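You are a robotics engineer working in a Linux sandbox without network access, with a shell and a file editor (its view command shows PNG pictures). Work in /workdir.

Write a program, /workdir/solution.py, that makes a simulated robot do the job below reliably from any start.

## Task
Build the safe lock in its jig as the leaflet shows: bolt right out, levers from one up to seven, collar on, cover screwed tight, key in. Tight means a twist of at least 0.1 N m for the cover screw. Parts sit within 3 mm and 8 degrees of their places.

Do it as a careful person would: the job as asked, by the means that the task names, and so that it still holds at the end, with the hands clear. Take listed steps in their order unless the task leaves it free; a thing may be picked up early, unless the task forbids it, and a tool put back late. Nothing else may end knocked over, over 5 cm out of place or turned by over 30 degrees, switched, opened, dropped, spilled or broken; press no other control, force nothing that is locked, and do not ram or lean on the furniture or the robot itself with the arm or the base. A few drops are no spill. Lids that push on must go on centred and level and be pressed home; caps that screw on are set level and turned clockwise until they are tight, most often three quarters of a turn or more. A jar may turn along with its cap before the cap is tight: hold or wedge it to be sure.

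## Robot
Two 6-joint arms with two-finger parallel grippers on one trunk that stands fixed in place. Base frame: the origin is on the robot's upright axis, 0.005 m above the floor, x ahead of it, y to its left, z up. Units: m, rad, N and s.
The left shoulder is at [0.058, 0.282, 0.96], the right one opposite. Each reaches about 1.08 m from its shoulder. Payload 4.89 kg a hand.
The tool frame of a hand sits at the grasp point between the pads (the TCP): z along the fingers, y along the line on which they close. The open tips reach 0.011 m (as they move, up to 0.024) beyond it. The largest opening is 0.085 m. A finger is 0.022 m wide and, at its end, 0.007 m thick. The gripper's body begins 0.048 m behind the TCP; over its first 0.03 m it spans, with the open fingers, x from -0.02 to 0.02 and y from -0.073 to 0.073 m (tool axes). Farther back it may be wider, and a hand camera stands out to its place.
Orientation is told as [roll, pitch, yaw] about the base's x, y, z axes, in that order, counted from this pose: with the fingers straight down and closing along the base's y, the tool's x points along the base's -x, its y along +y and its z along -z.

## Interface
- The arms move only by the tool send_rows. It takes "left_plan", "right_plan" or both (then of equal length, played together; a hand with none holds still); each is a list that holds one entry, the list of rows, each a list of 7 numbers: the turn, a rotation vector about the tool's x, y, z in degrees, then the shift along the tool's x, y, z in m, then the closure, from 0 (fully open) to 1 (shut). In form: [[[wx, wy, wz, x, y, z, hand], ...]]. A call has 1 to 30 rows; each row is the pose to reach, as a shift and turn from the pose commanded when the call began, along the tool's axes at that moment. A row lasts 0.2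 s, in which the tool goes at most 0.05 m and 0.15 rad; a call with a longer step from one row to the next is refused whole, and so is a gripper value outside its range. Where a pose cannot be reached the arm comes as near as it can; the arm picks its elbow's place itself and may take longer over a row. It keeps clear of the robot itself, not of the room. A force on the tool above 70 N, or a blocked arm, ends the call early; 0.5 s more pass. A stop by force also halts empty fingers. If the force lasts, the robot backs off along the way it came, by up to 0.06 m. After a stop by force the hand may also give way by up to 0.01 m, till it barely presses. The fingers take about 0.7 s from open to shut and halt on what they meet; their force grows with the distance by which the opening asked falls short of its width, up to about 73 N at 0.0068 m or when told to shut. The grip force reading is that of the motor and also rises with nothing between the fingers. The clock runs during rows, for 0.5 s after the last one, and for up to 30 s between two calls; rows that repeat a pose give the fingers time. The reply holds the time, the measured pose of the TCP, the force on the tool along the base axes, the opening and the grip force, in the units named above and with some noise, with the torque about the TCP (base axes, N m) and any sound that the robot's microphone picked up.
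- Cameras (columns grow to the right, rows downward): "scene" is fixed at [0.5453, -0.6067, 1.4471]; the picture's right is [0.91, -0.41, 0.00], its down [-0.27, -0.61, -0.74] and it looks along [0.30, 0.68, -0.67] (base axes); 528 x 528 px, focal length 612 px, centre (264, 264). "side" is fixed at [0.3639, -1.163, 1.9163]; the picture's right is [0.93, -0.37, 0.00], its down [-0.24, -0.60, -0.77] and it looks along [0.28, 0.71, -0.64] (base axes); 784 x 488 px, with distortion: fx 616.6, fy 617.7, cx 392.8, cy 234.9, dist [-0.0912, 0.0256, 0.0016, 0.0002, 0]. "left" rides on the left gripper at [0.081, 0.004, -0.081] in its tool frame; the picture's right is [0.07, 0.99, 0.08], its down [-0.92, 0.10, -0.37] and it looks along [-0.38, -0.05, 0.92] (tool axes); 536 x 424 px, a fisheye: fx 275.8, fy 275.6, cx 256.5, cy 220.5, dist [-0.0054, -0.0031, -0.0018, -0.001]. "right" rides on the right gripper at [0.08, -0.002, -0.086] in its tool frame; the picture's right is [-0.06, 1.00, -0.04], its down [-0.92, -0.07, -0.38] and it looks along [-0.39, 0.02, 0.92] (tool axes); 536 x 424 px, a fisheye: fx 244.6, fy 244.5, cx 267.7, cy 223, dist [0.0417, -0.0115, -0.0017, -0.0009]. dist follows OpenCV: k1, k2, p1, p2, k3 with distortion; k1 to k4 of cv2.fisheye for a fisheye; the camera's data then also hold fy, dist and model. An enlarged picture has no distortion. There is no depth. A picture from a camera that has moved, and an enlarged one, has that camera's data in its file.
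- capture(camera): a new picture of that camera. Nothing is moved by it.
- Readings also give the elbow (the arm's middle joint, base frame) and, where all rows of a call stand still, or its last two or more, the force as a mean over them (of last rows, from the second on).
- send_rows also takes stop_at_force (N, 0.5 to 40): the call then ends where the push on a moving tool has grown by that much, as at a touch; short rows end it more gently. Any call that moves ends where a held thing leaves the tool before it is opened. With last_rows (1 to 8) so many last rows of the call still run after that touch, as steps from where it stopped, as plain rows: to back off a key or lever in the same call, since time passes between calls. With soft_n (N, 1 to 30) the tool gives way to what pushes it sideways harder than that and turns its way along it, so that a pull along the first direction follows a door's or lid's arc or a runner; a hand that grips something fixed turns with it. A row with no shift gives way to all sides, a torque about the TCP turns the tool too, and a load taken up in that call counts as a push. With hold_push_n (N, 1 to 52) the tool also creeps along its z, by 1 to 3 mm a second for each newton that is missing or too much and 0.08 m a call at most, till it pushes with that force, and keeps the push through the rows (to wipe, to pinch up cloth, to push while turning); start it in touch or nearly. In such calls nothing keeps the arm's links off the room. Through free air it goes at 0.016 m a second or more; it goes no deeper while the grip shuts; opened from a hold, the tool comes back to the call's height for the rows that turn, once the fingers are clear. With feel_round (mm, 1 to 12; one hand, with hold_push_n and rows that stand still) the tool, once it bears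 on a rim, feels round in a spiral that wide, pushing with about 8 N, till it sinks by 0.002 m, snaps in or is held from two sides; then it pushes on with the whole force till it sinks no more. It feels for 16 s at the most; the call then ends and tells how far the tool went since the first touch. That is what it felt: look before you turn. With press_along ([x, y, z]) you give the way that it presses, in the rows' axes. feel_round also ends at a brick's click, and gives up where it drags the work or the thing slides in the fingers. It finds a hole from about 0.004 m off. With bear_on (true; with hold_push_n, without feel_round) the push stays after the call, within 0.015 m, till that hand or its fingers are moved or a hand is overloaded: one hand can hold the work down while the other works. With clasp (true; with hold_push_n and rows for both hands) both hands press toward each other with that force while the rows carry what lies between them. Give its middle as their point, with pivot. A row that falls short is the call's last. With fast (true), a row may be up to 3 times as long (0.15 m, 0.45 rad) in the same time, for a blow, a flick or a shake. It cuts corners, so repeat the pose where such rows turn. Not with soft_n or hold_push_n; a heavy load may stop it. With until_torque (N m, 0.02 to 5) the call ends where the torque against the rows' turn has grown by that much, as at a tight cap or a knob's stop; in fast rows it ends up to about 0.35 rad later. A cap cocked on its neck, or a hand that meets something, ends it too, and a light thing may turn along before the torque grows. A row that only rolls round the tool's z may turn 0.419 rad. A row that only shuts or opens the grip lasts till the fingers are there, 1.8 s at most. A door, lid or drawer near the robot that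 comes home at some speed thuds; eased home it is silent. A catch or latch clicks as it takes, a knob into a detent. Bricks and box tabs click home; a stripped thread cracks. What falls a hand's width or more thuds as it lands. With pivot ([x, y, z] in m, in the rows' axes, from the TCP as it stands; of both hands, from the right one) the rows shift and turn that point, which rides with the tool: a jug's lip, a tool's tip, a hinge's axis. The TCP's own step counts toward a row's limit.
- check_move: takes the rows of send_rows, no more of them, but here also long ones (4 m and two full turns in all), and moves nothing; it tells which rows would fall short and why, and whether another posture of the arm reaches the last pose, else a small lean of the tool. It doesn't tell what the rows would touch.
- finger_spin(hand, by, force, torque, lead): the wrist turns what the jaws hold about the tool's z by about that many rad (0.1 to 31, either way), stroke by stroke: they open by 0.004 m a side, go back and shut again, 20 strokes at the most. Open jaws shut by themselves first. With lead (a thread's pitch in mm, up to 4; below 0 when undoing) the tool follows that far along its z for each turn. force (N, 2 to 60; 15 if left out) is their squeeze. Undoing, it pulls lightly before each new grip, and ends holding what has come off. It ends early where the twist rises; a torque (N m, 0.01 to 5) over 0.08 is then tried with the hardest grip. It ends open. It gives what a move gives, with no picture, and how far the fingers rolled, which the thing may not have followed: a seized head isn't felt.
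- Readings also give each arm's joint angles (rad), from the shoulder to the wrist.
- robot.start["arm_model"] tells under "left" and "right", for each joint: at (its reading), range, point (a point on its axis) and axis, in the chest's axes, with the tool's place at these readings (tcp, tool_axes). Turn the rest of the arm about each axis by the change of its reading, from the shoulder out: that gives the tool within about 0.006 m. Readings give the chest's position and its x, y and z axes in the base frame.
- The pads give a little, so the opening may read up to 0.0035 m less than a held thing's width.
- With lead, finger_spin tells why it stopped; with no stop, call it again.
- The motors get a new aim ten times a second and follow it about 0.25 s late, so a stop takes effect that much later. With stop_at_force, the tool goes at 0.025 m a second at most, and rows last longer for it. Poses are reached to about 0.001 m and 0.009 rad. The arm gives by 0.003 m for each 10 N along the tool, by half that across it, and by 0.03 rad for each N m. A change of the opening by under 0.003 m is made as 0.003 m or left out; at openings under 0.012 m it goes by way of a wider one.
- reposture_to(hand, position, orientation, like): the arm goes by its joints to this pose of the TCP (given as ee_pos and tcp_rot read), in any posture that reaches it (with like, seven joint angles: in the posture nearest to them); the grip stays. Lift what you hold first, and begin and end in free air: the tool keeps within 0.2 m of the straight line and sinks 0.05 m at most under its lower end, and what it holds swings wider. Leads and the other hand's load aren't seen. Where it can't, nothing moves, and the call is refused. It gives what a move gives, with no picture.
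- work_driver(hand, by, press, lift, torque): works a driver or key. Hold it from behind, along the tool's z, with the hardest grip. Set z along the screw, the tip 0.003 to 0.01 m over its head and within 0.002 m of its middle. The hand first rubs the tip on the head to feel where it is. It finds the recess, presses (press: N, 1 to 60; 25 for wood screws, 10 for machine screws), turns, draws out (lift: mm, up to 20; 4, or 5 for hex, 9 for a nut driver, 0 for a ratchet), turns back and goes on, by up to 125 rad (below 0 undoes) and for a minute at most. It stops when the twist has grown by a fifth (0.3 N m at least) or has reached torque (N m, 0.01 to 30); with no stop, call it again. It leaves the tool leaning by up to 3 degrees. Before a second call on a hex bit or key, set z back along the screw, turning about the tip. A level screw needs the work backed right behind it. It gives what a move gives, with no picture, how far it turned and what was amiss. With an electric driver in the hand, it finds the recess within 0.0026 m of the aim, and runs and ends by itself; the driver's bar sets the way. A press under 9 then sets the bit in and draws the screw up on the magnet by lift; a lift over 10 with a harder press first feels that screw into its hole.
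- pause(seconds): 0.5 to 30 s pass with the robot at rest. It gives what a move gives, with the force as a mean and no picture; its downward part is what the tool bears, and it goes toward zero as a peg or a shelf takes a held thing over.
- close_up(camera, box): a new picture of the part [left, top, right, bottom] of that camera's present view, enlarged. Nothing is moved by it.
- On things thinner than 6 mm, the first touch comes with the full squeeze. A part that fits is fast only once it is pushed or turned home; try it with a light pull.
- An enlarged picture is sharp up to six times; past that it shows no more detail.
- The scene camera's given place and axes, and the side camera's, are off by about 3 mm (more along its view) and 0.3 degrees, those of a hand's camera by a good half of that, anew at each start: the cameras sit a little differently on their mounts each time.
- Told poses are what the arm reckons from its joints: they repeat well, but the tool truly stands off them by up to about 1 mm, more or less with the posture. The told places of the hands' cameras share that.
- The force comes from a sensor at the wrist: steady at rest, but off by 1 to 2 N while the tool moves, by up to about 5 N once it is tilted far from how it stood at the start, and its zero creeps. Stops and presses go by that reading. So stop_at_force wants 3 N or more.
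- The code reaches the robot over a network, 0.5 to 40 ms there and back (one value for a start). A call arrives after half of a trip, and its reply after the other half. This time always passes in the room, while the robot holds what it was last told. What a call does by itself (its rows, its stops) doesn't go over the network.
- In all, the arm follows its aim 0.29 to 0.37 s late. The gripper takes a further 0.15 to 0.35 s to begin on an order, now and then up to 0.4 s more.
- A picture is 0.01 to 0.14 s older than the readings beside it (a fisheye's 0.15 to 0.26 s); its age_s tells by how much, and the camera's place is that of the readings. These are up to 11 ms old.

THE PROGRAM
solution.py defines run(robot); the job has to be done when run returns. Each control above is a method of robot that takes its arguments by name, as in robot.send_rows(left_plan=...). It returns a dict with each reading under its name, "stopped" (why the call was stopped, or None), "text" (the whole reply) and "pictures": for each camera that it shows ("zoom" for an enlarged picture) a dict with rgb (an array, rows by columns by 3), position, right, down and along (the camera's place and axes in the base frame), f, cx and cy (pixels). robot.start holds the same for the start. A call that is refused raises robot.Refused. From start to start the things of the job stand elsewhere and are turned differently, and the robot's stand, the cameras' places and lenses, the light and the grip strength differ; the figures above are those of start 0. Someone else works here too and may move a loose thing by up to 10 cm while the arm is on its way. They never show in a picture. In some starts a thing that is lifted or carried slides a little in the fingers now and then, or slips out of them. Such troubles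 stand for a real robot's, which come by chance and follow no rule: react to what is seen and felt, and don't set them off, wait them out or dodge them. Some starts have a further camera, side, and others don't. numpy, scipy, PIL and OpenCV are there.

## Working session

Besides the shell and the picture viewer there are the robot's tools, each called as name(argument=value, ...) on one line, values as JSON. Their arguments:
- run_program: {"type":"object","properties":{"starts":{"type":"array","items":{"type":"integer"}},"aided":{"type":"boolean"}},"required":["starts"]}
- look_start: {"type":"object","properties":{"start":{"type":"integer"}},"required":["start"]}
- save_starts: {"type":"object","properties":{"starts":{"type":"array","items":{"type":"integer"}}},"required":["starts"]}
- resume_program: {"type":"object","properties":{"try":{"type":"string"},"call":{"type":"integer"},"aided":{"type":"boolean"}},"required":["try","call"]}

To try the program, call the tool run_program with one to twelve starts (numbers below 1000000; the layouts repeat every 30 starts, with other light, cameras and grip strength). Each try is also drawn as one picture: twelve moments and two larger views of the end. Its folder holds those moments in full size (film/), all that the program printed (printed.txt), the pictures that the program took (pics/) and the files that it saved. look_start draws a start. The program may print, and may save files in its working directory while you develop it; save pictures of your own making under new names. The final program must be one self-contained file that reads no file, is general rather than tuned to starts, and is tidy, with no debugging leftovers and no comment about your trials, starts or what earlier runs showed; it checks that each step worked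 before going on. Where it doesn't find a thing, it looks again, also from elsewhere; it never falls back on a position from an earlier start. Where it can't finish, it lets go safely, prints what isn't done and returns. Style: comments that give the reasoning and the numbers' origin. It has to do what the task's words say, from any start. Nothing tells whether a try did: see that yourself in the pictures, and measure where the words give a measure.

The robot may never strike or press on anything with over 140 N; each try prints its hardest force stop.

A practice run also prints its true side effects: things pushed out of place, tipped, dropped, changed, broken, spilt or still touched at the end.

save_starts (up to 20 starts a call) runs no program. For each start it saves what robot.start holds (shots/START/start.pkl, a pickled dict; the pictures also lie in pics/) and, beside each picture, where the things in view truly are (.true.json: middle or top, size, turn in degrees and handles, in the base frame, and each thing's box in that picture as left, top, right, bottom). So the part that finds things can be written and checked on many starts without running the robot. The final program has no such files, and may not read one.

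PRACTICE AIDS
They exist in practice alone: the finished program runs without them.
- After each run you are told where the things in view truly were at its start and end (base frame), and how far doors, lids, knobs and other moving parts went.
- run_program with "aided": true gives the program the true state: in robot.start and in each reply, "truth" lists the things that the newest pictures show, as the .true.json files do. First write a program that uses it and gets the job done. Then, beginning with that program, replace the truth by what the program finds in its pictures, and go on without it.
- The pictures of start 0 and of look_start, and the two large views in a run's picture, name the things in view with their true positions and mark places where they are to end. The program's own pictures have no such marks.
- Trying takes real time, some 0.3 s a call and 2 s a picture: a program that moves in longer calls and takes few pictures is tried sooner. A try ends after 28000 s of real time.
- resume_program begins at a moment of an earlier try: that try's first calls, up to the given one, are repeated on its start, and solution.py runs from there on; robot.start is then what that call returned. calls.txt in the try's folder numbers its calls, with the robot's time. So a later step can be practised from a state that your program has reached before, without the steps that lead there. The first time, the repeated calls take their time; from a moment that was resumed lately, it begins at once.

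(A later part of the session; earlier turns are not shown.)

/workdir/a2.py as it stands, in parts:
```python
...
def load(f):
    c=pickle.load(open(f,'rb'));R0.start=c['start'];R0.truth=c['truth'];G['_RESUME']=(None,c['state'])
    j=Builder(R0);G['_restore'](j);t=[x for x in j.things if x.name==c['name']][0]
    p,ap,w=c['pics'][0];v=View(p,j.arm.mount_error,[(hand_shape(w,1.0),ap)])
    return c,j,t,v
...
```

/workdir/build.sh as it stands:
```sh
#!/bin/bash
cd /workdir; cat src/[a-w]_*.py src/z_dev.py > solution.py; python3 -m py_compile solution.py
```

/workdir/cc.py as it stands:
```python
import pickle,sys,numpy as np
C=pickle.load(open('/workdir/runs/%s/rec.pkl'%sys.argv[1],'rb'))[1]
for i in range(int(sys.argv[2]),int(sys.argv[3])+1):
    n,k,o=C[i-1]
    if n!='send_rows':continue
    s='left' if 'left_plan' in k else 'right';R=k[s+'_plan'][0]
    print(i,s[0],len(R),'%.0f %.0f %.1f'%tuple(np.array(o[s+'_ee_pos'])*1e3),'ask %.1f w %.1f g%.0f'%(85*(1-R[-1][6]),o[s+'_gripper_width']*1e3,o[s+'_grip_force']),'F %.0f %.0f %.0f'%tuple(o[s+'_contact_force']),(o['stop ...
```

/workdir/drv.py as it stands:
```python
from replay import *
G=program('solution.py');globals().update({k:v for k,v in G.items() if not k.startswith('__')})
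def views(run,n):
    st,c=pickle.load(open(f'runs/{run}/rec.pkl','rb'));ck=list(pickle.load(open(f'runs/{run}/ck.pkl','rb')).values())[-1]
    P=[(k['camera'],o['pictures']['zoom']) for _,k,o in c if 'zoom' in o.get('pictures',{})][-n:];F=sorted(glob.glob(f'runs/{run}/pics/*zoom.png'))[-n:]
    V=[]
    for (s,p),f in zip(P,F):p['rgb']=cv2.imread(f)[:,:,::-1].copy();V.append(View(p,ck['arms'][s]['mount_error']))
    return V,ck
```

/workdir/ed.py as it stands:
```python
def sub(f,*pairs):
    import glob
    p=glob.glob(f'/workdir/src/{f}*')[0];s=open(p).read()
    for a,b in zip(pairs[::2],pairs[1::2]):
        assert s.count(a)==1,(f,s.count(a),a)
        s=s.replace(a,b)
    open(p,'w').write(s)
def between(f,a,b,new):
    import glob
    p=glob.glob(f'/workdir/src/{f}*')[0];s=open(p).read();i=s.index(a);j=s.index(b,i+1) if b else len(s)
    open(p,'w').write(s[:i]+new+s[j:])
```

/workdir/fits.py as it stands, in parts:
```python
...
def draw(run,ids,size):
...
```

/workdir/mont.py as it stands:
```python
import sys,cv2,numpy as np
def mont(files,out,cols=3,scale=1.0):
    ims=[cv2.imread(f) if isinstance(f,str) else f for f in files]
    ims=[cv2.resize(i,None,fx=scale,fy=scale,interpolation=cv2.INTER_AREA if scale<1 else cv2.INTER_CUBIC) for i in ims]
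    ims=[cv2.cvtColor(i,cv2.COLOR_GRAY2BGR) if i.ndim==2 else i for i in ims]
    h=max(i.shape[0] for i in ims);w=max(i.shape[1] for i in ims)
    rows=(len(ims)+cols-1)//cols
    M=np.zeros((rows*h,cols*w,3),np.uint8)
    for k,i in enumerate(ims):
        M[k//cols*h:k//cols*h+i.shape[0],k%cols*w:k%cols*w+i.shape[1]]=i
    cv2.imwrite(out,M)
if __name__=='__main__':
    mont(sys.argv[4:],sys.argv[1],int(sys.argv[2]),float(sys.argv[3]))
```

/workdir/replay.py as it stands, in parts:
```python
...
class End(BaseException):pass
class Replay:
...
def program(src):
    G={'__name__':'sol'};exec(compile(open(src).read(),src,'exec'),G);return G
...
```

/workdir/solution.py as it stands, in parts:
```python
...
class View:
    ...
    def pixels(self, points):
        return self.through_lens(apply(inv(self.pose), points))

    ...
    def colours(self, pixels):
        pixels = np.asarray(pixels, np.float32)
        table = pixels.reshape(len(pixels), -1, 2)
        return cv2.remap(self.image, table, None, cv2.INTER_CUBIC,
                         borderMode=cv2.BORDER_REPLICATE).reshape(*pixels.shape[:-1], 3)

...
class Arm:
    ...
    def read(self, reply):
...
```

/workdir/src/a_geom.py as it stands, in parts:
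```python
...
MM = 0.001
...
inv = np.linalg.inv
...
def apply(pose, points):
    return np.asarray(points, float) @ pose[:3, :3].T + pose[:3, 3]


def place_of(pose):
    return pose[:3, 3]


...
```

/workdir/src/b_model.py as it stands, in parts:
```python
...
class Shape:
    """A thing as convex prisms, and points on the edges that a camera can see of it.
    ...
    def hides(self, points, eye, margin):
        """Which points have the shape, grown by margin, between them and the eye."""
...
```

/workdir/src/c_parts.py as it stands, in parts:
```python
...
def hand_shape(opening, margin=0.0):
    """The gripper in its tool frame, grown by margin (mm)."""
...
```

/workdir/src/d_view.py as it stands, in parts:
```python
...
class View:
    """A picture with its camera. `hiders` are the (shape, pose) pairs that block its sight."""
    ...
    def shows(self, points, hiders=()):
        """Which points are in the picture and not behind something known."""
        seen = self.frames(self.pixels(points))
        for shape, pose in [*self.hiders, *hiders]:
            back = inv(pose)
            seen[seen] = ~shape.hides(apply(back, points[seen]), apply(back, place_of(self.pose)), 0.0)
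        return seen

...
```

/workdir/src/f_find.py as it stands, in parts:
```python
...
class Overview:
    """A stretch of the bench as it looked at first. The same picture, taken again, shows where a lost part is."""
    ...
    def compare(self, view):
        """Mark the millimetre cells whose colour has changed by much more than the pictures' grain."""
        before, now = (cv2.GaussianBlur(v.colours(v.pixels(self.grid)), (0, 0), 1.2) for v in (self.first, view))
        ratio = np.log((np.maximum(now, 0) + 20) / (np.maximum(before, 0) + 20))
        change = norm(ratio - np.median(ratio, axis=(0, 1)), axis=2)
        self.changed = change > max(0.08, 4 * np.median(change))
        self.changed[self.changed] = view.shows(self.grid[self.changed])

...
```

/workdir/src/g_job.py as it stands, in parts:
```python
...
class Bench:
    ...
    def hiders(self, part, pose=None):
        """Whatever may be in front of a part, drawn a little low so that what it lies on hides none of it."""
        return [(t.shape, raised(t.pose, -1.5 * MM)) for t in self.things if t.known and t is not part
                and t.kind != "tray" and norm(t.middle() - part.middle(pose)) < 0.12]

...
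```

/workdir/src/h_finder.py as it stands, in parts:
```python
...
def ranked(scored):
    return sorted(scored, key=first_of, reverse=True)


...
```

```bash
cd /workdir; python3 sv.py '032*' | cut -c1-900
```

```text
## 032_start31
 111 DROP lever 3: b5386,5063,2785,2361,1018,943 e.94 FOUND@132(0mm t1/0) pinchl27 set-down b2589,2465,2413,2262,2259,1209 e.97 FOUND@166(1mm t1/0) gripl7 OK 
 239 DROP lever 7: b4846,3930,2504,2375,1742,1522 e.37 e.39 none e.61 FOUND@278(0mm t0/0) 
 [278 556s] END scale 0
## 032_start32
 70 missed-seat missed-seat missed-seat OK 
 153 DROP lever 3: b4628,3903,2749,669,549,547 e.73 FOUND@173(1mm t31/36) gripl14 no-hold gripl16 closely#58=.18 b4067,2738,2354,1550,671,565 e.82 FOUND@204(0mm t18/21) gripl9 no-hold gripl9 no-hold gripl12 b4592,3977,2799,672,581,547 e.87 FOUND@245(0mm t20/20) gripl11 b4213,2769,2286,1528,666,611 e.79 FOUND@274(0mm t16/19) gripl9 no-hold gripl9 no-hold gripl12 no-hold gripl12 make-room drag-0.0 b4167,4059,2794,663,577,543 none e.89 FOUND@333(1mm t16/18) gripl8 no-hold gripl10 no-hold gripl8 gripl21 no-hold gripl15 no-hold gripl19 make-room drag-0.0 b4585,2810,2270,1614,657,561 e.89 FOUND@403(1mm t19/19) gripl9 no-hold gripl8 closely#77=.28 b4008,3990,2788,665,556,542 e.84 FOUND@436(0mm t1/0) gripl45 make-room drag-1.555526154633962 b4338,2777,2426,1613,682,557 e.80 FOUND@463(0mm t1/0) gripl43 make-room gripr0 at_load#81=.48 closely#84=.46 
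 [477 1252s] END scale 
## 032_start33
 78 DROP lever 1: b4778,3040,1621,1097,427,237 e.85 FOUND@98(0mm t4/5) gripl8 no-hold gripl7 no-hold gripl6 b5325,3050,1795,1073,207,203 e.84 FOUND@140(0mm t5/5) gripr10 no-hold gripr10 make-room drag-0.0 b5722,3067,1867,985,963,665 e.84 FOUND@176(1mm t6/6) gripl7 no-hold gripl7 no-hold gripl5 no-hold gripl5 no-hold gripl6 no-hold gripr8 no-hold gripl9 gripl7 no-hold gripl6 make-room gripr-0 
 237 SLIP: closely#49=.20 b11887,3059,1672,1056,651,630 e.94 FOUND@258(0mm t5/6) gripl1 no-hold gripl1 no-hold gripl3 no-hold gripl3 no-hold gripl5 no-hold gripr5 no-hold gripr6 no-hold gripl6 no-hold gripl6 make-room drag-0.0 b11695,3034,1765,1365,168,137 e.92 FOUND@344(0mm t5/6) 
 [346 854s] END scale 1
## 032_start35
 78 DROP lever 1: b5303,2591,908,630,485,177 e.87 FOUND@98(0mm t21/21) gripr9 b4871,2585,1033,722,434,154 e.79 FOUND@125(1mm t23/23) gripr14 make-room gripr-1 set-down b3109,2580,2556,1059,588,387 e.84 FOUND@160(0mm t0/0) gripr11 no-hold gripr10 no-hold gripr9 no-hold gripr11 no-hold gripr11 no-hold gripr12 at_load#47=.24 b2813,2561,2517,1066,637,402 e.84 FOUND@224(1mm t0/0) gripr14 no-hold gripr13 no-hold gripr14 make-room drag-0.0 b3263,2563,2504,868,713,556 e.87 FOUND@269(1mm t0/0) gripr10 no-hold gripr9 no-hold gripr10 no-hold gripr10 no-hold gripr11 no-hold gripr12 no-hold gripr12 make-room <316 !! send_rows ['stopped in row 10 (right hand): the force on the tool passed its limit at 74 N (the readings ar> <317 !! send_rows ['stopped in row 3 (right hand): the force on the tool passed its limit at 89 N (the readings are> 
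 [318 714s] END scale 0
## 032_start38
 98 DROP lever 2: b4365,2616,1729,1065,1024,889 e.71 FOUND@118(1mm t17/17) gripr0 OK 
 144 DROP lever 3: b3793,2566,1707,1201,973,907 none none e.41 none e.39 e.37 none e.49 e.50 none none none e.49 e.46 none e.38 none e.29 none e.46 e.38 none e.52 e.42 none e.40 none none e.40 e.40 none e.42 e.33 none e.44 e.43 none e.43 none e.35 none e.34 none 
 [389 1431s] END scale 
## 032_start44
 77 DROP lever 1: b4128,3047,1620,1163,410,316 e.86 FOUND@97(1mm t7/7) pinchl29 b4013,3026,1597,1093,264,120 e.90 FOUND@124(1mm t8/8) pinchl29 no-hold pinchl29 b4356,3025,1636,1099,422,203 e.85 FOUND@154(1mm t8/8) pinchl30 b4050,2982,1626,1118,324,309 e.78 FOUND@177(1mm t7/8) pinchl30 b4067,3019,1618,1119,383,308 e.86 FOUND@200(0mm t8/8) pinchl30 b4272,2993,1631,1034,762,278 e.78 FOUND@223(1mm t7/8) pinchl30 b4114,2978,1591,1050,423,401 e.79 FOUND@246(1mm t7/8) pinchl30 b4000,2976,1632,1117,305,219 e.80 FOUND@269(1mm t7/8) pinchl30 b4160,3052,1644,1075,297,222 e.85 FOUND@292(1mm t8/8) pinchl30 b3969,3043,1622,1037,436,239 e.83 FOUND@315(1mm t8/8) pinchl30 b4826,2927,1614,1063,584,269 e.76 FOUND@338(1mm t7/8) pinchl30 b4117,3027,1609,1134,384,338 e.83 FOUND@361(1mm t8/8) pinchl30 b4024,3046,1621,1056,273,249 e.77 FOUND@384(1mm t7/8) pinchl30 b4014,3079,1610,1116,435,178 e.86 FOUND@407(1mm
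 [409 1185s] END scale 
```

```bash
cd /workdir && cat > rp.py <<'E'
"""replay a run (also with practice drops) up to call N, calling hook(job, thing) at pick/find_lost; returns G"""
from replay import *
def play(run,stop=None,hooks={},src=None):
    run=glob.glob('/workdir/runs/'+run)[0];G=program(src or run+'/solution.py');G.get('_DROP',{}).update(budget=1e9)
    drops=[l for l in open(run+'/log.txt') if 'PRACTICE DROP' in l]
    def md(self,part,goal):
        R=G['_ROB'][0];n=[int(l[1:].split()[0]) for l in drops if 0<int(l[1:].split()[0])-R.n<=4]
        if n:
            while R.n<n[0]:self.arm.read(R.send_rows())
            self.arm.aim=self.arm.pose;raise G['Slipped']
    G['_maybe_drop']=md
    for key,f in hooks.items():
        cls,name=key.split('.')
        def h(self,*a,o=getattr(G[cls],name),f=f,**k):
            r=o(self,*a,**k);f(G,self,r,*a);return r
        setattr(G[cls],name,h)
    G['run'](Replay(run));return G
E
python3 - <<'E'
from rp import *
ims=[]
def f(G,o,r,view):
    a=np.clip(view.colours(view.pixels(o.grid)),0,255).astype(np.uint8)[:,:,::-1];b=np.clip(o.first.colours(o.first.pixels(o.grid)),0,255).astype(np.uint8)[:,:,::-1]
    ims.extend([b.copy(),a.copy(),(o.changed*255).astype(np.uint8)])
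    if len(ims)==9:raise End('x')
play('032_start38',hooks={'Overview.compare':f});mont(ims,'v/f.png',3,.9)
E
grep -n "blots" runs/032_start38/log.txt | cut -c1-300
```

```text
End('x')
80:[108 202s] NOTE blots [(4365, array([13.,  7.])), (2616, array([ 234., -194.])), (1729, array([ 211., -193.])), (1065, array([-276.,  -23.])), (1024, array([-188., -118.])), (889, array([-204., -135.]))]
108:[154 294s] NOTE blots [(3793, array([24., 13.])), (2566, array([ 235., -195.])), (1707, array([ 211., -193.])), (1201, array([-296.,   33.])), (973, array([-274.,  -22.])), (907, array([-203., -135.]))]
```

View /workdir/v/f.png

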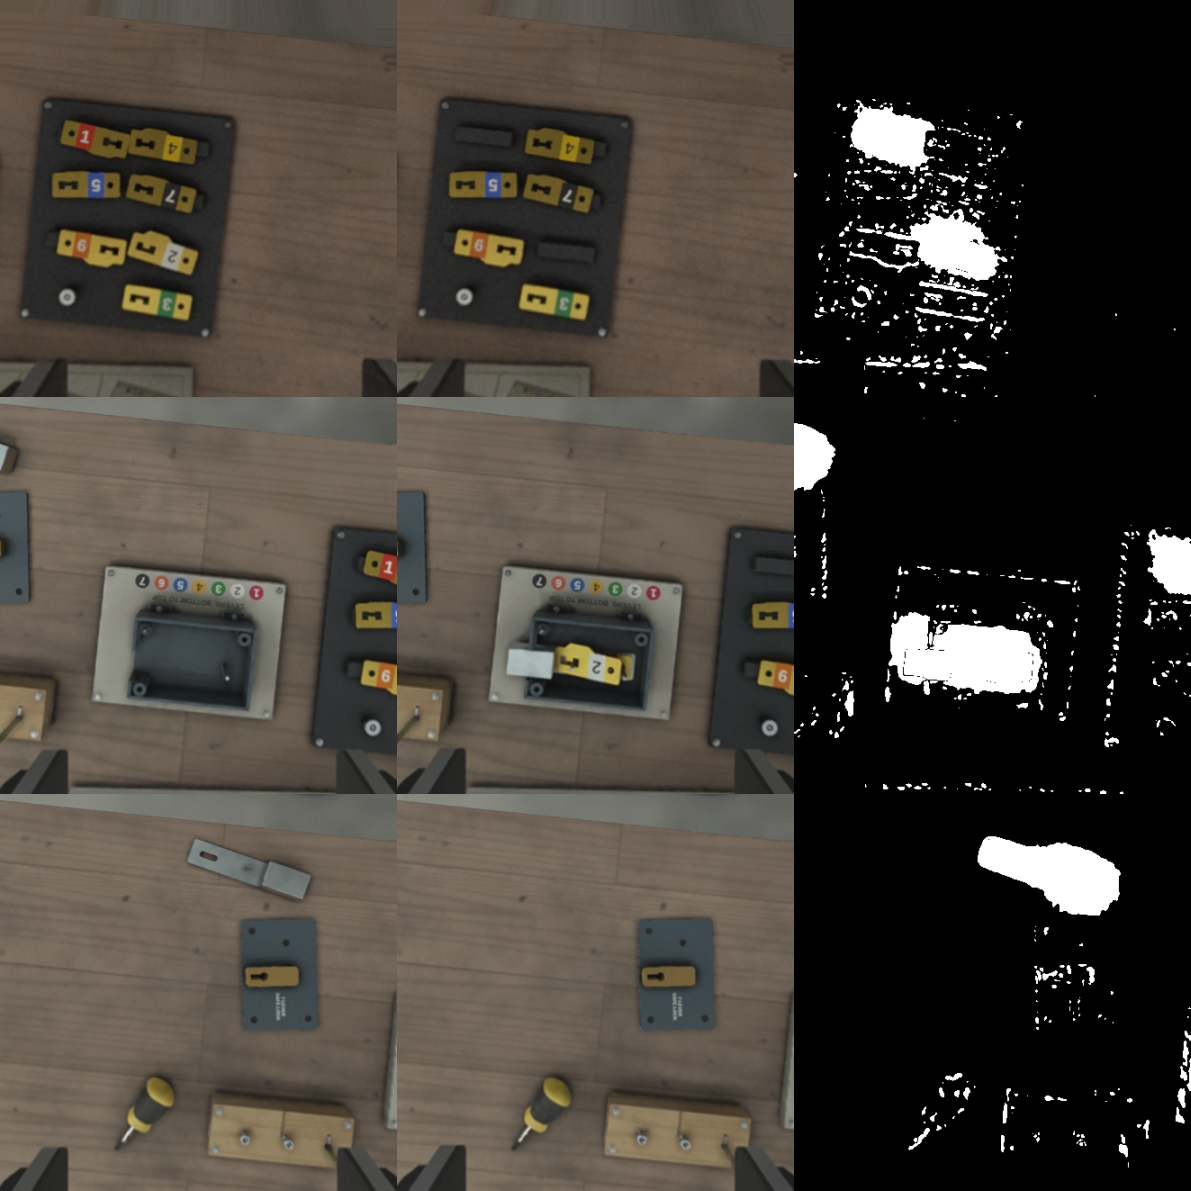

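```bash
cd /workdir && for r in 44 33; do echo "## $r"; sed -n '/PRACTICE DROP/,$p' runs/032_start$r/log.txt | grep -v -E "leads|blots" | cut -c1-210 | head -24; done; grep -c . runs/032_start38/log.txt; grep -E "fit#.* _t " runs/032_start3[1235]/log.txt | awk '{print $1,$3}' | sed 's/runs.032_//; s/.log.txt//' | tr '\n' ' '
```

```text
## 44
[77 149s] NOTE PRACTICE DROP lever 1 23 26
[77 149s] NOTE slipped lever 1
[97 188s] astray lever 1 0 2 sup 0.86 (815.5 1.9 756.2 y-100.4 t7.2) credit 1.00 room 0.3
[97 188s]   fit#33 _t sup 0.96 (815.5 1.9 756.2 y-100.4 t7.2) moved 0.0mm 0.0deg
[97 188s] NOTE astray lever 1 True 15.8s err [-0.6  0.3  1. ] yaw -100/-101 tilt 7/7
[97 188s] grip lever 1 left cost 29.7 {'point': array([24.26,  0.  ,  1.17]), 'width': 0.068, 'pitch': 0.14, 'offset': -0.003, 'probe': 0.004, 'pinch': 1, 'opening': 0.08, 'cost': 8.669}
[100 222s]   fit#34 look_closely sup 0.86 (816.2 1.6 755.8 y-100.7 t7.7) moved 0.9mm 0.6deg
[103 227s] gripped lever 1 width 68.8 of 67.5 16.3 [-2.7   4.57  4.33]
[104 228s] NOTE slipped lever 1
[124 269s] astray lever 1 0 3 sup 0.90 (815.5 3.2 756.3 y-99.1 t7.9) credit 1.00 room 0.4
[124 269s]   fit#35 _t sup 0.91 (815.5 3.2 756.3 y-99.1 t7.9) moved 0.0mm 0.0deg
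[124 269s] NOTE astray lever 1 True 16.2s err [-0.1  0.6  1.3] yaw -99/-99 tilt 8/8
[124 269s] grip lever 1 left cost 29.7 {'point': array([24.26,  0.  ,  1.17]), 'yaw': 3.142, 'width': 0.068, 'pitch': 0.14, 'offset': 0.003, 'probe': 0.004, 'pinch': 1, 'opening': 0.08, 'cost': 8.669}
[127 302s]   fit#36 look_closely sup 0.82 (815.7 3.1 756.4 y-99.3 t8.9) moved 0.3mm 1.2deg
[130 312s] gripped lever 1 width 70.7 of 67.5 21.4 [ 0.65 -0.38  4.49]
[131 313s] NOTE no hold -1.4361199864675323
[132 314s] grip lever 1 left cost 29.5 {'point': array([24.26,  0.  ,  1.17]), 'yaw': 3.142, 'width': 0.068, 'pitch': -0.419, 'offset': 0.003, 'probe': 0.004, 'pinch': 1, 'opening': 0.08, 'cost': 9.507}
[134 340s]   fit#37 look_closely sup 0.87 (815.7 3.7 756.4 y-97.4 t7.4) moved 0.6mm 2.5deg
[154 377s] astray lever 1 0 3 sup 0.85 (815.0 3.9 756.2 y-96.5 t8.3) credit 1.00 room 0.1
[154 377s]   fit#38 _t sup 0.90 (815.0 3.9 756.2 y-96.5 t8.3) moved 0.0mm 0.0deg
[154 377s] NOTE astray lever 1 True 17.0s err [-0.5 -0.   1.1] yaw -96/-97 tilt 8/8
[154 377s] grip lever 1 left cost 30.5 {'point': array([24.26,  0.  ,  1.17]), 'yaw': 3.142, 'width': 0.068, 'pitch': -0.419, 'offset': 0.003, 'probe': 0.004, 'pinch': 1, 'opening': 0.08, 'cost': 9.507}
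[157 413s]   fit#39 look_closely sup 0.87 (815.9 4.0 756.4 y-96.6 t7.6) moved 0.9mm 0.8deg
[177 449s] astray lever 1 0 3 sup 0.78 (814.9 4.0 756.3 y-96.4 t7.3) credit 1.00 room 0.2
## 33
[78 144s] NOTE PRACTICE DROP lever 1 6 9
[78 144s] NOTE slipped lever 1
[98 184s] astray lever 1 0 2 sup 0.85 (850.6 61.4 760.0 y-101.7 t4.5) credit 1.00 room 0.4
[98 184s]   fit#33 _t sup 0.84 (850.6 61.4 760.0 y-101.7 t4.5) moved 0.0mm 0.0deg
[98 184s] NOTE astray lever 1 True 17.0s err [ 0.7 -0.4  0.5] yaw -102/-102 tilt 4/5
[98 184s] grip lever 1 left cost 8.7 {'point': array([38.17, -1.65,  1.2 ]), 'yaw': 3.142, 'width': 0.029, 'pitch': 0.14, 'offset': 0.004, 'probe': 0.004, 'opening': 0.043, 'cost': 7.719}
[101 202s]   fit#34 look_closely sup 0.85 (850.3 60.7 760.2 y-102.2 t5.5) moved 0.8mm 1.2deg
[104 212s] gripped lever 1 width 38.0 of 28.8 57.9 [-4.71  1.58  3.74]
[105 214s] NOTE no hold -2.244168867698959
[106 215s] grip lever 1 left cost 7.4 {'point': array([45.39, -1.65, -3.  ]), 'yaw': 3.142, 'width': 0.029, 'pitch': 0.14, 'offset': 0.004, 'opening': 0.043, 'cost': 2.219}
[108 222s]   fit#35 look_closely sup 0.87 (850.1 60.6 760.5 y-102.3 t6.1) moved 0.3mm 0.7deg
[111 231s] gripped lever 1 width 36.5 of 28.8 57.8 [-1.49  0.49  3.18]
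[112 233s] NOTE no hold 0.21342625564335638
[113 234s] grip lever 1 left cost 6.6 {'point': array([38.17, -1.65, -3.  ]), 'yaw': 3.142, 'width': 0.029, 'pitch': 0.279, 'offset': 0.004, 'opening': 0.043, 'cost': 2.138}
[115 241s]   fit#36 look_closely sup 0.84 (850.4 60.9 760.4 y-102.5 t6.3) moved 0.4mm 0.5deg
[117 244s] touched at 2.7287065645082986 [-0.4 -3.3 -1.3]
[119 246s] gripped lever 1 width 26.4 of 28.8 11.0 [-15.64   2.87   2.79]
[120 248s] NOTE slipped lever 1
[140 287s] astray lever 1 0 3 sup 0.84 (850.3 61.7 759.8 y-101.6 t4.8) credit 1.00 room 0.2
[140 287s]   fit#37 _t sup 0.86 (850.3 61.7 759.8 y-101.6 t4.8) moved 0.0mm 0.0deg
[140 287s] NOTE astray lever 1 True 15.9s err [ 0.5 -0.1  0.3] yaw -102/-102 tilt 5/5
[140 287s] grip lever 1 right cost 10.6 {'point': array([30.95, -1.65,  1.2 ]), 'yaw': 3.142, 'width': 0.029, 'pitch': -0.524, 'offset': 0.004, 'probe': 0.004, 'opening': 0.043, 'cost': 8.571}
[143 308s]   fit#38 look_closely sup 0.88 (849.9 61.3 760.1 y-101.6 t5.6) moved 0.6mm 0.8deg
[146 314s]     touch z 782.10 F 2.7
210
start31:[132 fit#47 start31:[166 fit#51 start31:[278 fit#83 start32:[173 fit#56 start32:[204 fit#59 start32:[245 fit#63 start32:[274 fit#65 start32:[333 fit#69 start32:[403 fit#75 start32:[436 fit#78 start32:[463 fit#79 start33:[98 fit#33 start33:[140 fit#37 start33:[176 fit#39 start33:[258 fit#50 start33:[344 fit#59 start35:[98 fit#33 start35:[125 fit#35 start35:[160 fit#40 start35:[224 fit#50 start35:[269 fit#53 
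```

```bash
cd /workdir && python3 - <<'E'
from fits import *
ims=[]
for r,ids in (('31',['47','83']),('32',['56','63','78']),('33',['33','50']),('35',['33','40','53']),('44',['33']),('38',['c158'])):
    try:ims+=draw('032_start'+r,ids,320)
    except KeyError:
        for n in range(155,165):
            try:ims+=draw('032_start'+r,['c%d'%n],320);break
            except KeyError:pass
mont(ims,'v/f.png',4)
E
```

```text
(no output)
```

View /workdir/v/f.png

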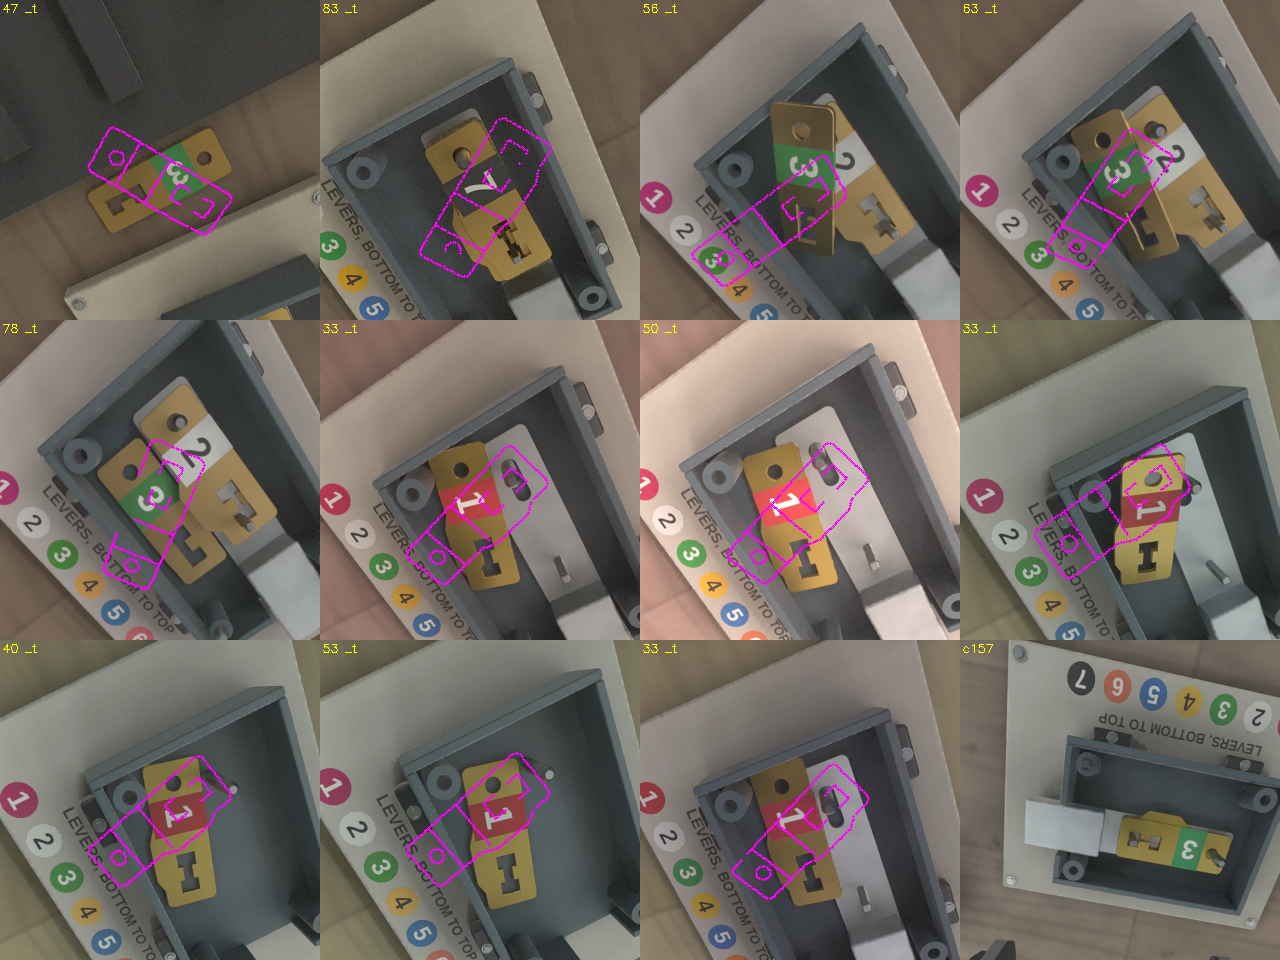

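```bash
cd /workdir && grep -E "make room|NOTE drag" runs/032_start3[235]/log.txt | sed 's/runs.032_//; s/.log.txt//' | cut -c1-130; python3 cc.py 032_start35 243 249; echo; python3 cc.py 032_start35 313 318; echo; python3 cc.py 032_start33 150 156; sed -n '/^\[22[0-9] /,/^\[24[0-9] /p' runs/032_start33/log.txt | cut -c1-230 | head -20;  tail -22 runs/032_start32/log.txt | cut -c1-200
```

```text
start32:[303 681s] NOTE make room True [ -0. -12.   0.] 0.2478037411488101 0.2478037411488101
start32:[307 715s] NOTE drag 0.0 -0.13196822585570533
start32:[377 942s] NOTE make room True [ -4.59 -11.09   0.  ] 7.068245259412887 2.8977956595621177
start32:[381 982s] NOTE drag 0.0 0.4658558627631537
start32:[437 1134s] NOTE make room True [-29.56 -12.25   0.  ] 35.23733522344766 2.530420473396289
start32:[441 1149s] NOTE drag 1.555526154633962 -1.3519714982024311
start32:[464 1214s] NOTE make room True [ -0. -12.   0.] 34.188531062622886 43.70001905024749
start33:[150 324s] NOTE make room True [ -0. -12.   0.] 5.09668440229214 5.346575425147471
start33:[154 349s] NOTE drag 0.0 -0.45407154020626894
start33:[230 562s] NOTE make room True [ -0. -12.   0.] 2.282099882444269 9.175024029500815
start33:[318 782s] NOTE make room True [ -0. -12.   0.] 0.0 0.0
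start33:[322 803s] NOTE drag 0.0 -1.5471608116424118
start35:[126 262s] NOTE make room True [0. 0. 0.] 29.110046180413303 29.110046180413303
start35:[243 529s] NOTE make room True [ -0. -12.   0.] 5.438525769590291 5.438525769590291
start35:[247 553s] NOTE drag 0.0 -0.9132127607558438
start35:[315 703s] NOTE make room True [ -0. -12.   0.] 3.6364458966746875 3.6364458966746875
243 r 1 881 -98 782.2 ask 42.0 w 42.0 g0 F 0 -0 -1 
244 r 26 890 -87 811.1 ask 0.0 w 0.0 g25 F -1 -1 -0 
245 r 30 890 -88 775.6 ask 0.0 w 0.0 g21 F -0 -1 0 
246 r 12 890 -88 775.6 ask 0.0 w 0.0 g21 F 0 -1 1 row 4 the force on the tool
247 r 3 890 -88 775.5 ask 0.0 w 0.0 g21 F -0 -1 2 
248 r 6 890 -99 775.6 ask 0.0 w 0.0 g22 F -1 0 2 
249 r 6 890 -100 814.5 ask 0.0 w 0.0 g25 F -0 -1 -1 

313 r 3 876 -94 772.9 ask 23.7 w 30.4 g19 F -17 -0 6 
314 r 3 874 -93 774.0 ask 42.0 w 42.4 g0 F 0 -1 -0 
315 r 2 883 -98 776.0 ask 42.0 w 44.0 g5 F -11 3 -7 
316 r 25 868 -100 794.2 ask 0.0 w 27.6 g30 F -2 2 1 row 10 the force on the too
317 r 14 866 -100 794.6 ask 0.0 w 26.8 g30 F 5 2 -0 row 3 the force on the tool
318 l 1 551 501 984.2 ask 85.0 w 85.2 g0 F 0 -0 -0 

150 r 2 833 21 791.7 ask 43.0 w 43.1 g0 F 1 -1 -0 
151 r 28 844 38 821.4 ask 0.0 w 0.0 g46 F 0 0 0 
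152 r 30 845 38 785.9 ask 0.0 w 0.0 g46 F 0 0 0 
153 r 12 845 38 785.9 ask 0.0 w 0.0 g46 F 0 0 1 row 4 the force on the tool
154 r 3 845 38 785.8 ask 0.0 w 0.0 g47 F 0 0 2 
155 r 6 845 25 785.5 ask 0.0 w 0.0 g46 F -1 2 5 
156 r 6 845 25 824.4 ask 0.0 w 0.0 g47 F 0 0 -1 
[220 524s] grip lever 1 left cost 9.8 {'point': array([38.17, -1.65, -3.  ]), 'yaw': 3.142, 'width': 0.029, 'pitch': 0.419, 'offset': 0.004, 'opening': 0.043, 'cost': 2.557}
[223 542s]   fit#46 look_closely sup 0.87 (849.3 53.0 760.3 y-100.7 t6.8) moved 2.7mm 2.2deg
[223 542s] grip lever 1 left cost 7.2 {'point': array([38.17, -1.65, -3.  ]), 'yaw': 3.142, 'width': 0.029, 'pitch': 0.279, 'offset': 0.004, 'opening': 0.043, 'cost': 2.138}
[225 549s]   fit#47 look_closely sup 0.88 (848.6 52.7 760.2 y-100.8 t6.3) moved 0.8mm 0.5deg
[228 558s] gripped lever 1 width 37.2 of 28.8 57.8 [-3.74  0.51  4.59]
[229 560s] NOTE no hold 1.7875754098476415
[230 562s] grip lever 1 left cost 6.5 {'point': array([30.95, -1.65, -3.  ]), 'yaw': 3.142, 'width': 0.029, 'pitch': 0.419, 'offset': 0.004, 'opening': 0.043, 'cost': 2.257}
[230 562s] NOTE make room True [ -0. -12.   0.] 2.282099882444269 9.175024029500815
[230 562s] grip bolt right cost -0.2 {'point': array([111.03,   0.  ,   3.  ]), 'width': 0.028, 'opening': 0.038, 'cost': -1.25}
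[233 576s]   fit#48 look_closely sup 0.87 (868.8 52.4 757.3 y-88.2 t0.7) moved 0.8mm 0.3deg
[236 583s] gripped bolt width 27.9 of 27.7 56.8 [0.67 0.31 0.76]
[237 584s]    !! send_rows ['stopped in row 4 (right hand): the held thing left the tool; the commanded pose is now the measured one']
[237 584s] NOTE slipped bolt
[238 584s]   fit#49 look_closely sup 0.20 (869.2 50.7 783.8 y-88.4 t0.5) moved 1.5mm 0.2deg
[248 603s] NOTE blots [(11887, array([20.,  8.])), (3059, array([ 273., -204.])), (1672, array([-196.,  -64.])), (1056, array([-173.,  -76.])), (651, array([ -2., -85.])), (630, array([-353.,  -89.]))]
[436 1112s]   fit#78 _t sup 0.96 (826.5 167.1 748.1 y-84.7 t1.0) moved 0.0mm 0.0deg
[436 1112s] NOTE astray lever 3 True 17.1s err [-0.4 -0.6  0.5] yaw -85/-85 tilt 1/0
[436 1112s] grip lever 3 left cost 45.0 {'point': array([36.88, -0.25,  1.2 ]), 'yaw': 3.142, 'width': 0.025, 'pitch': 0.524, 'offset': 0.004, 'probe': 0.004, 'opening': 0.036, 'cost': 9.571}
[437 1134s] NOTE make room True [-29.56 -12.25   0.  ] 35.23733522344766 2.530420473396289
[441 1149s]     touch z 773.70 F 3.0
[441 1149s] NOTE drag 1.555526154633962 -1.3519714982024311
[453 1171s] NOTE blots [(4338, array([8., 9.])), (2777, array([ 213., -133.])), (2426, array([-274.,  -20.])), (1613, array([-253.,  -79.])), (682, array([ 189., -108.])), (557, array([ 188., -158.]))
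[456 1175s] leads ['0.77', '0.00', '0.00', '0.00', '0.00']
[463 1193s] astray lever 3 0 1 sup 0.80 (822.2 165.5 748.3 y-84.8 t0.9) credit 1.00 room -0.1
[463 1193s]   fit#79 _t sup 0.79 (822.2 165.5 748.3 y-84.8 t0.9) moved 0.0mm 0.0deg
[463 1193s] NOTE astray lever 3 True 16.1s err [ 0.2 -0.2  0.5] yaw -85/-85 tilt 1/0
[463 1193s] grip lever 3 left cost 43.8 {'point': array([29.9 , -0.25,  1.2 ]), 'yaw': 3.142, 'width': 0.025, 'pitch': 0.524, 'offset': 0.004, 'probe': 0.004, 'opening': 0.039, 'cost': 8.571}
[464 1214s] NOTE make room True [ -0. -12.   0.] 34.188531062622886 43.70001905024749
[464 1214s] grip bolt right cost 0.6 {'point': array([107.69,   0.  ,   3.  ]), 'width': 0.027, 'pitch': 0.279, 'opening': 0.037, 'cost': -0.412}
[467 1221s]   fit#80 look_closely sup 0.52 (853.7 173.3 748.6 y-85.3 t1.3) moved 1.1mm 0.8deg
[470 1227s] gripped bolt width 27.2 of 26.8 53.7 [ 0.52 -0.29  0.  ]
[472 1228s]   fit#81 look_at_load sup 0.48 (854.4 173.6 773.9 y-86.2 t0.8) moved 0.5mm 1.2deg
[472 1228s]   fit#82 slid sup 0.46 (854.6 173.7 773.8 y-85.7 t2.9) moved 2.2mm 1.5deg
[472 1228s]   fit#83 slid sup 0.54 (853.3 173.5 773.6 y-85.4 t0.6) moved 0.8mm 1.2deg
[472 1228s] in hand bolt [ 0.31  0.28 -0.32] [0.64 0.4  0.95] w 27.2
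[475 1246s]   fit#84 look_closely sup 0.46 (854.6 173.8 748.6 y-86.2 t1.4) moved 0.6mm 0.7deg
[477 1252s] END scale 0.9967679048074117
```

```bash
cd /workdir && sed -n '/^\[160 /,$p' runs/032_start35/log.txt | grep -E "grip |gripped" | sed -E "s/'yaw': 3.142, //; s/'width': [0-9.]+, //; s/'cost.*//; s/array//; s/ +/ /g" | cut -c1-150 | head -40; grep -E "fit#(3[6-9]|40)" runs/032_start35/log.txt | cut -c1-120; python3 - <<'E'
import pickle,numpy as np
ck=pickle.load(open('/workdir/runs/032_start35/ck.pkl','rb'));print(ck['bolt']['things']['jig']['pose'].round(3),ck['bolt']['scale'])
E
```

```text
[160 329s] grip lever 1 right cost 11.2 {'point': ([43.36, -1.63, 1.2 ]), 'pitch': -0.14, 'offset': 0.004, 'probe': 0.004, 'opening': 0.042, 
[168 352s] gripped lever 1 width 34.0 of 27.7 25.2 [-4.13 0.12 4.66]
[170 355s] grip lever 1 right cost 10.6 {'point': ([36.47, -1.63, -4.75]), 'pitch': 0.14, 'roll': 0.087, 'offset': 0.004, 'opening': 0.042, 
[175 370s] gripped lever 1 width 36.0 of 27.7 31.1 [-0.79 -0.69 3.91]
[177 373s] grip lever 1 right cost 9.7 {'point': ([36.47, -1.63, 1.2 ]), 'pitch': -0.14, 'offset': 0.004, 'probe': 0.004, 'opening': 0.042, 
[182 385s] gripped lever 1 width 34.8 of 27.7 29.5 [-2.54 -0.69 5.51]
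[184 388s] grip lever 1 right cost 11.3 {'point': ([29.57, -1.63, -4.75]), 'roll': 0.087, 'offset': 0.004, 'opening': 0.042, 
[190 399s] grip lever 1 right cost 11.1 {'point': ([29.57, -1.63, -4.75]), 'pitch': 0.14, 'roll': 0.087, 'offset': 0.004, 'opening': 0.042, 
[196 409s] grip lever 1 right cost 12.2 {'point': ([43.36, -1.63, -4.75]), 'roll': 0.087, 'offset': 0.004, 'opening': 0.042, 
[201 425s] gripped lever 1 width 27.6 of 27.7 11.2 [-7.56 -0.83 6.18]
[224 473s] grip lever 1 right cost 14.1 {'point': ([43.36, -1.63, 1.2 ]), 'pitch': -0.419, 'offset': 0.004, 'probe': 0.004, 'opening': 0.042, 
[232 502s] gripped lever 1 width 33.2 of 27.7 24.3 [ 0.54 -0.27 3.53]
[234 505s] grip lever 1 right cost 13.8 {'point': ([29.57, -1.63, 1.2 ]), 'pitch': -0.279, 'offset': 0.004, 'probe': 0.004, 'opening': 0.042, 
[241 526s] gripped lever 1 width 36.8 of 27.7 31.1 [-4.18 0.56 3.51]
[243 529s] grip lever 1 right cost 14.6 {'point': ([43.36, -1.63, -4.75]), 'pitch': -0.524, 'roll': 0.087, 'offset': 0.004, 'opening': 0.042, 
[269 595s] grip lever 1 right cost 10.7 {'point': ([36.47, -1.63, 1.2 ]), 'pitch': -0.14, 'offset': 0.004, 'probe': 0.004, 'opening': 0.042, 
[277 619s] gripped lever 1 width 34.8 of 27.7 27.7 [-5.65 0.31 4.35]
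[279 622s] grip lever 1 right cost 9.7 {'point': ([29.57, -1.63, -4.75]), 'roll': 0.087, 'offset': 0.004, 'opening': 0.042, 
[285 632s] grip lever 1 right cost 10.6 {'point': ([43.36, -1.63, 1.2 ]), 'pitch': -0.279, 'offset': 0.004, 'probe': 0.004, 'opening': 0.042, 
[292 647s] gripped lever 1 width 32.4 of 27.7 28.8 [-3.49 -0.22 4.2 ]
[294 650s] grip lever 1 right cost 10.8 {'point': ([29.57, -1.63, -4.75]), 'pitch': -0.14, 'roll': 0.087, 'offset': 0.004, 'opening': 0.042, 
[299 661s] gripped lever 1 width 36.4 of 27.7 31.1 [-0.13 -0.61 1.05]
[301 664s] grip lever 1 right cost 11.3 {'point': ([43.36, -1.63, -4.75]), 'roll': 0.087, 'offset': 0.004, 'opening': 0.042, 
[306 680s] gripped lever 1 width 34.0 of 27.7 30.4 [ 0.63 -0.82 2.21]
[308 682s] grip lever 1 right cost 12.0 {'point': ([29.57, -1.63, -4.75]), 'roll': 0.087, 'offset': 0.004, 'opening': 0.042, 
[313 698s] gripped lever 1 width 30.4 of 27.7 19.4 [-15.83 -0.38 5.48]
[315 703s] grip lever 1 right cost 12.4 {'point': ([43.36, -1.63, -4.75]), 'pitch': -0.419, 'roll': 0.087, 'offset': 0.004, 'opening': 0.042, 
[128 267s]   fit#36 look_closely sup 0.85 (914.2 -73.8 749.7 y-95.4 t0.7) moved 1.1mm 0.2deg
[133 275s]   fit#37 look_at_load sup 0.87 (913.9 -73.7 774.1 y-95.2 t0.6) moved 0.9mm 0.4deg
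[133 275s]   fit#38 slid sup 0.89 (913.8 -73.7 773.6 y-95.2 t0.8) moved 1.6mm 0.7deg
[140 291s]   fit#39 look_closely sup 0.78 (714.1 -45.8 734.8 y-100.1 t0.5) moved 0.8mm 0.6deg
[160 329s]   fit#40 _t sup 0.85 (900.6 -68.8 749.2 y-108.7 t0.1) moved 0.0mm 0.0deg
[[-0.09   0.996  0.     0.905]
 [-0.996 -0.09   0.    -0.108]
 [ 0.     0.     1.     0.774]
 [ 0.     0.     0.     1.   ]] 0.9855526398970768
```

```bash
cd /workdir && cat > o1.py <<'E'
"""collect overview pairs: python3 o1.py RUN maxcount -> cases/ov_RUN.pkl"""
from rp import *
import copy
run=sys.argv[1];C=[]
def f(G,o,r,view):C.append(dict(spot=o.spot,first=(o.first.lens,o.first.pose),now=(view.lens,view.pose),hand=view.hiders[0][1]))
def g(G,o,r,acc):
    j=G['_JOB'][0];C[-1]['acc']=[(vars(s),p) for s,p in acc];C[-1]['jig']=j.jig.pose;C[-1]['truth']=G['_ROB'][0].truth
    if len(C)>=3*int(sys.argv[2]):raise End('enough')
play(run,hooks={'Overview.compare':f,'Overview.blots':g});pickle.dump(C,open('cases/ov_%s.pkl'%run,'wb'))
E
(python3 o1.py 032_start31 2 & python3 o1.py 032_start38 1; wait; python3 o1.py 032_start33 1 & python3 o1.py 032_start44 1; wait) 2>&1 | tail -4
python3 - <<'E'
from ed import *
between('f_find','    def compare(self, view):','    def share_changed','''    def compare(self, view):
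        """Mark the millimetre cells with an edge that was not there before. Soft shadows make none."""
        edges = []
        for picture in (self.first, view):
            top_view = cv2.GaussianBlur(picture.colours(picture.pixels(self.grid)), (0, 0), 1.0)
            edges.append(np.sqrt(np.square(np.gradient(top_view, axis=(0, 1))).sum(axis=(0, 3))))
        before, now = edges
        self.changed = now > 1.3 * cv2.dilate(before, np.ones((3, 3))) + 2.5 * np.median(before)
        self.changed[self.changed] = view.shows(self.grid[self.changed])

    def blots(self, accounted):
        """The sizes (mm2) and places of the changes that none of the (shape, pose) pairs accounts for."""
        odd = self.changed.copy()
        for shape, pose in accounted:
            odd[odd] = ~shape.hides(apply(inv(pose), self.grid[odd]), place_of(inv(pose) @ self.first.pose), 4 * MM)
        labels = cv2.connectedComponents(cv2.dilate(odd.astype(np.uint8), np.ones((9, 9))))[1][odd]
        return [(size, self.grid[odd][labels == k].mean(axis=0)) for k, size in enumerate(np.bincount(labels)) if size > 30]

''')
E
./build.sh; cat > o2.py <<'E'
from drv import *
ims=[]
for f in sorted(sum([glob.glob('cases/ov_%s.pkl'%a) for a in sys.argv[1:]],[])):
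    for k,c in enumerate(pickle.load(open(f,'rb'))):
        V=[]
        for l,p in(c['first'],c['now']):v=View(l,hiders=[(hand_shape(.085,1.),c['hand'])]);v.pose=p;V.append(v)
        o=Overview(None,c['spot'],V[0]);o.compare(V[1]);acc=[]
        for d,p in c['acc']:s=Shape();vars(s).update(d);acc.append((s,p))
        print(f[9:-4],k,[(int(a),*np.round(apply(inv(c['jig']),p)[:2]*1e3).astype(int).tolist()) for a,p in ranked(o.blots(acc))])
        a=np.clip(V[1].colours(V[1].pixels(o.grid)),0,255).astype(np.uint8)[:,:,::-1].copy();a[o.changed]=(255,0,255);ims.append(a)
mont(ims[:12],'v/f.png',6 if len(ims)>6 else 3,.55)
E
python3 o2.py '032*'
```

```text
End('enough')
End('enough')
End('enough')
End('enough')
032_start31 0 [(1581, -119, -9)]
032_start31 1 [(1639, -123, -8), (58, -8, -9)]
032_start31 2 []
032_start31 3 []
032_start31 4 [(1252, -2, -201), (73, -7, -9)]
032_start31 5 []
032_start33 0 []
032_start33 1 [(899, -19, -13)]
032_start33 2 []
032_start38 0 []
032_start38 1 [(64, -25, 37), (32, 18, -7), (31, 79, -8)]
032_start38 2 []
032_start44 0 []
032_start44 1 [(678, -16, -13)]
032_start44 2 []
```

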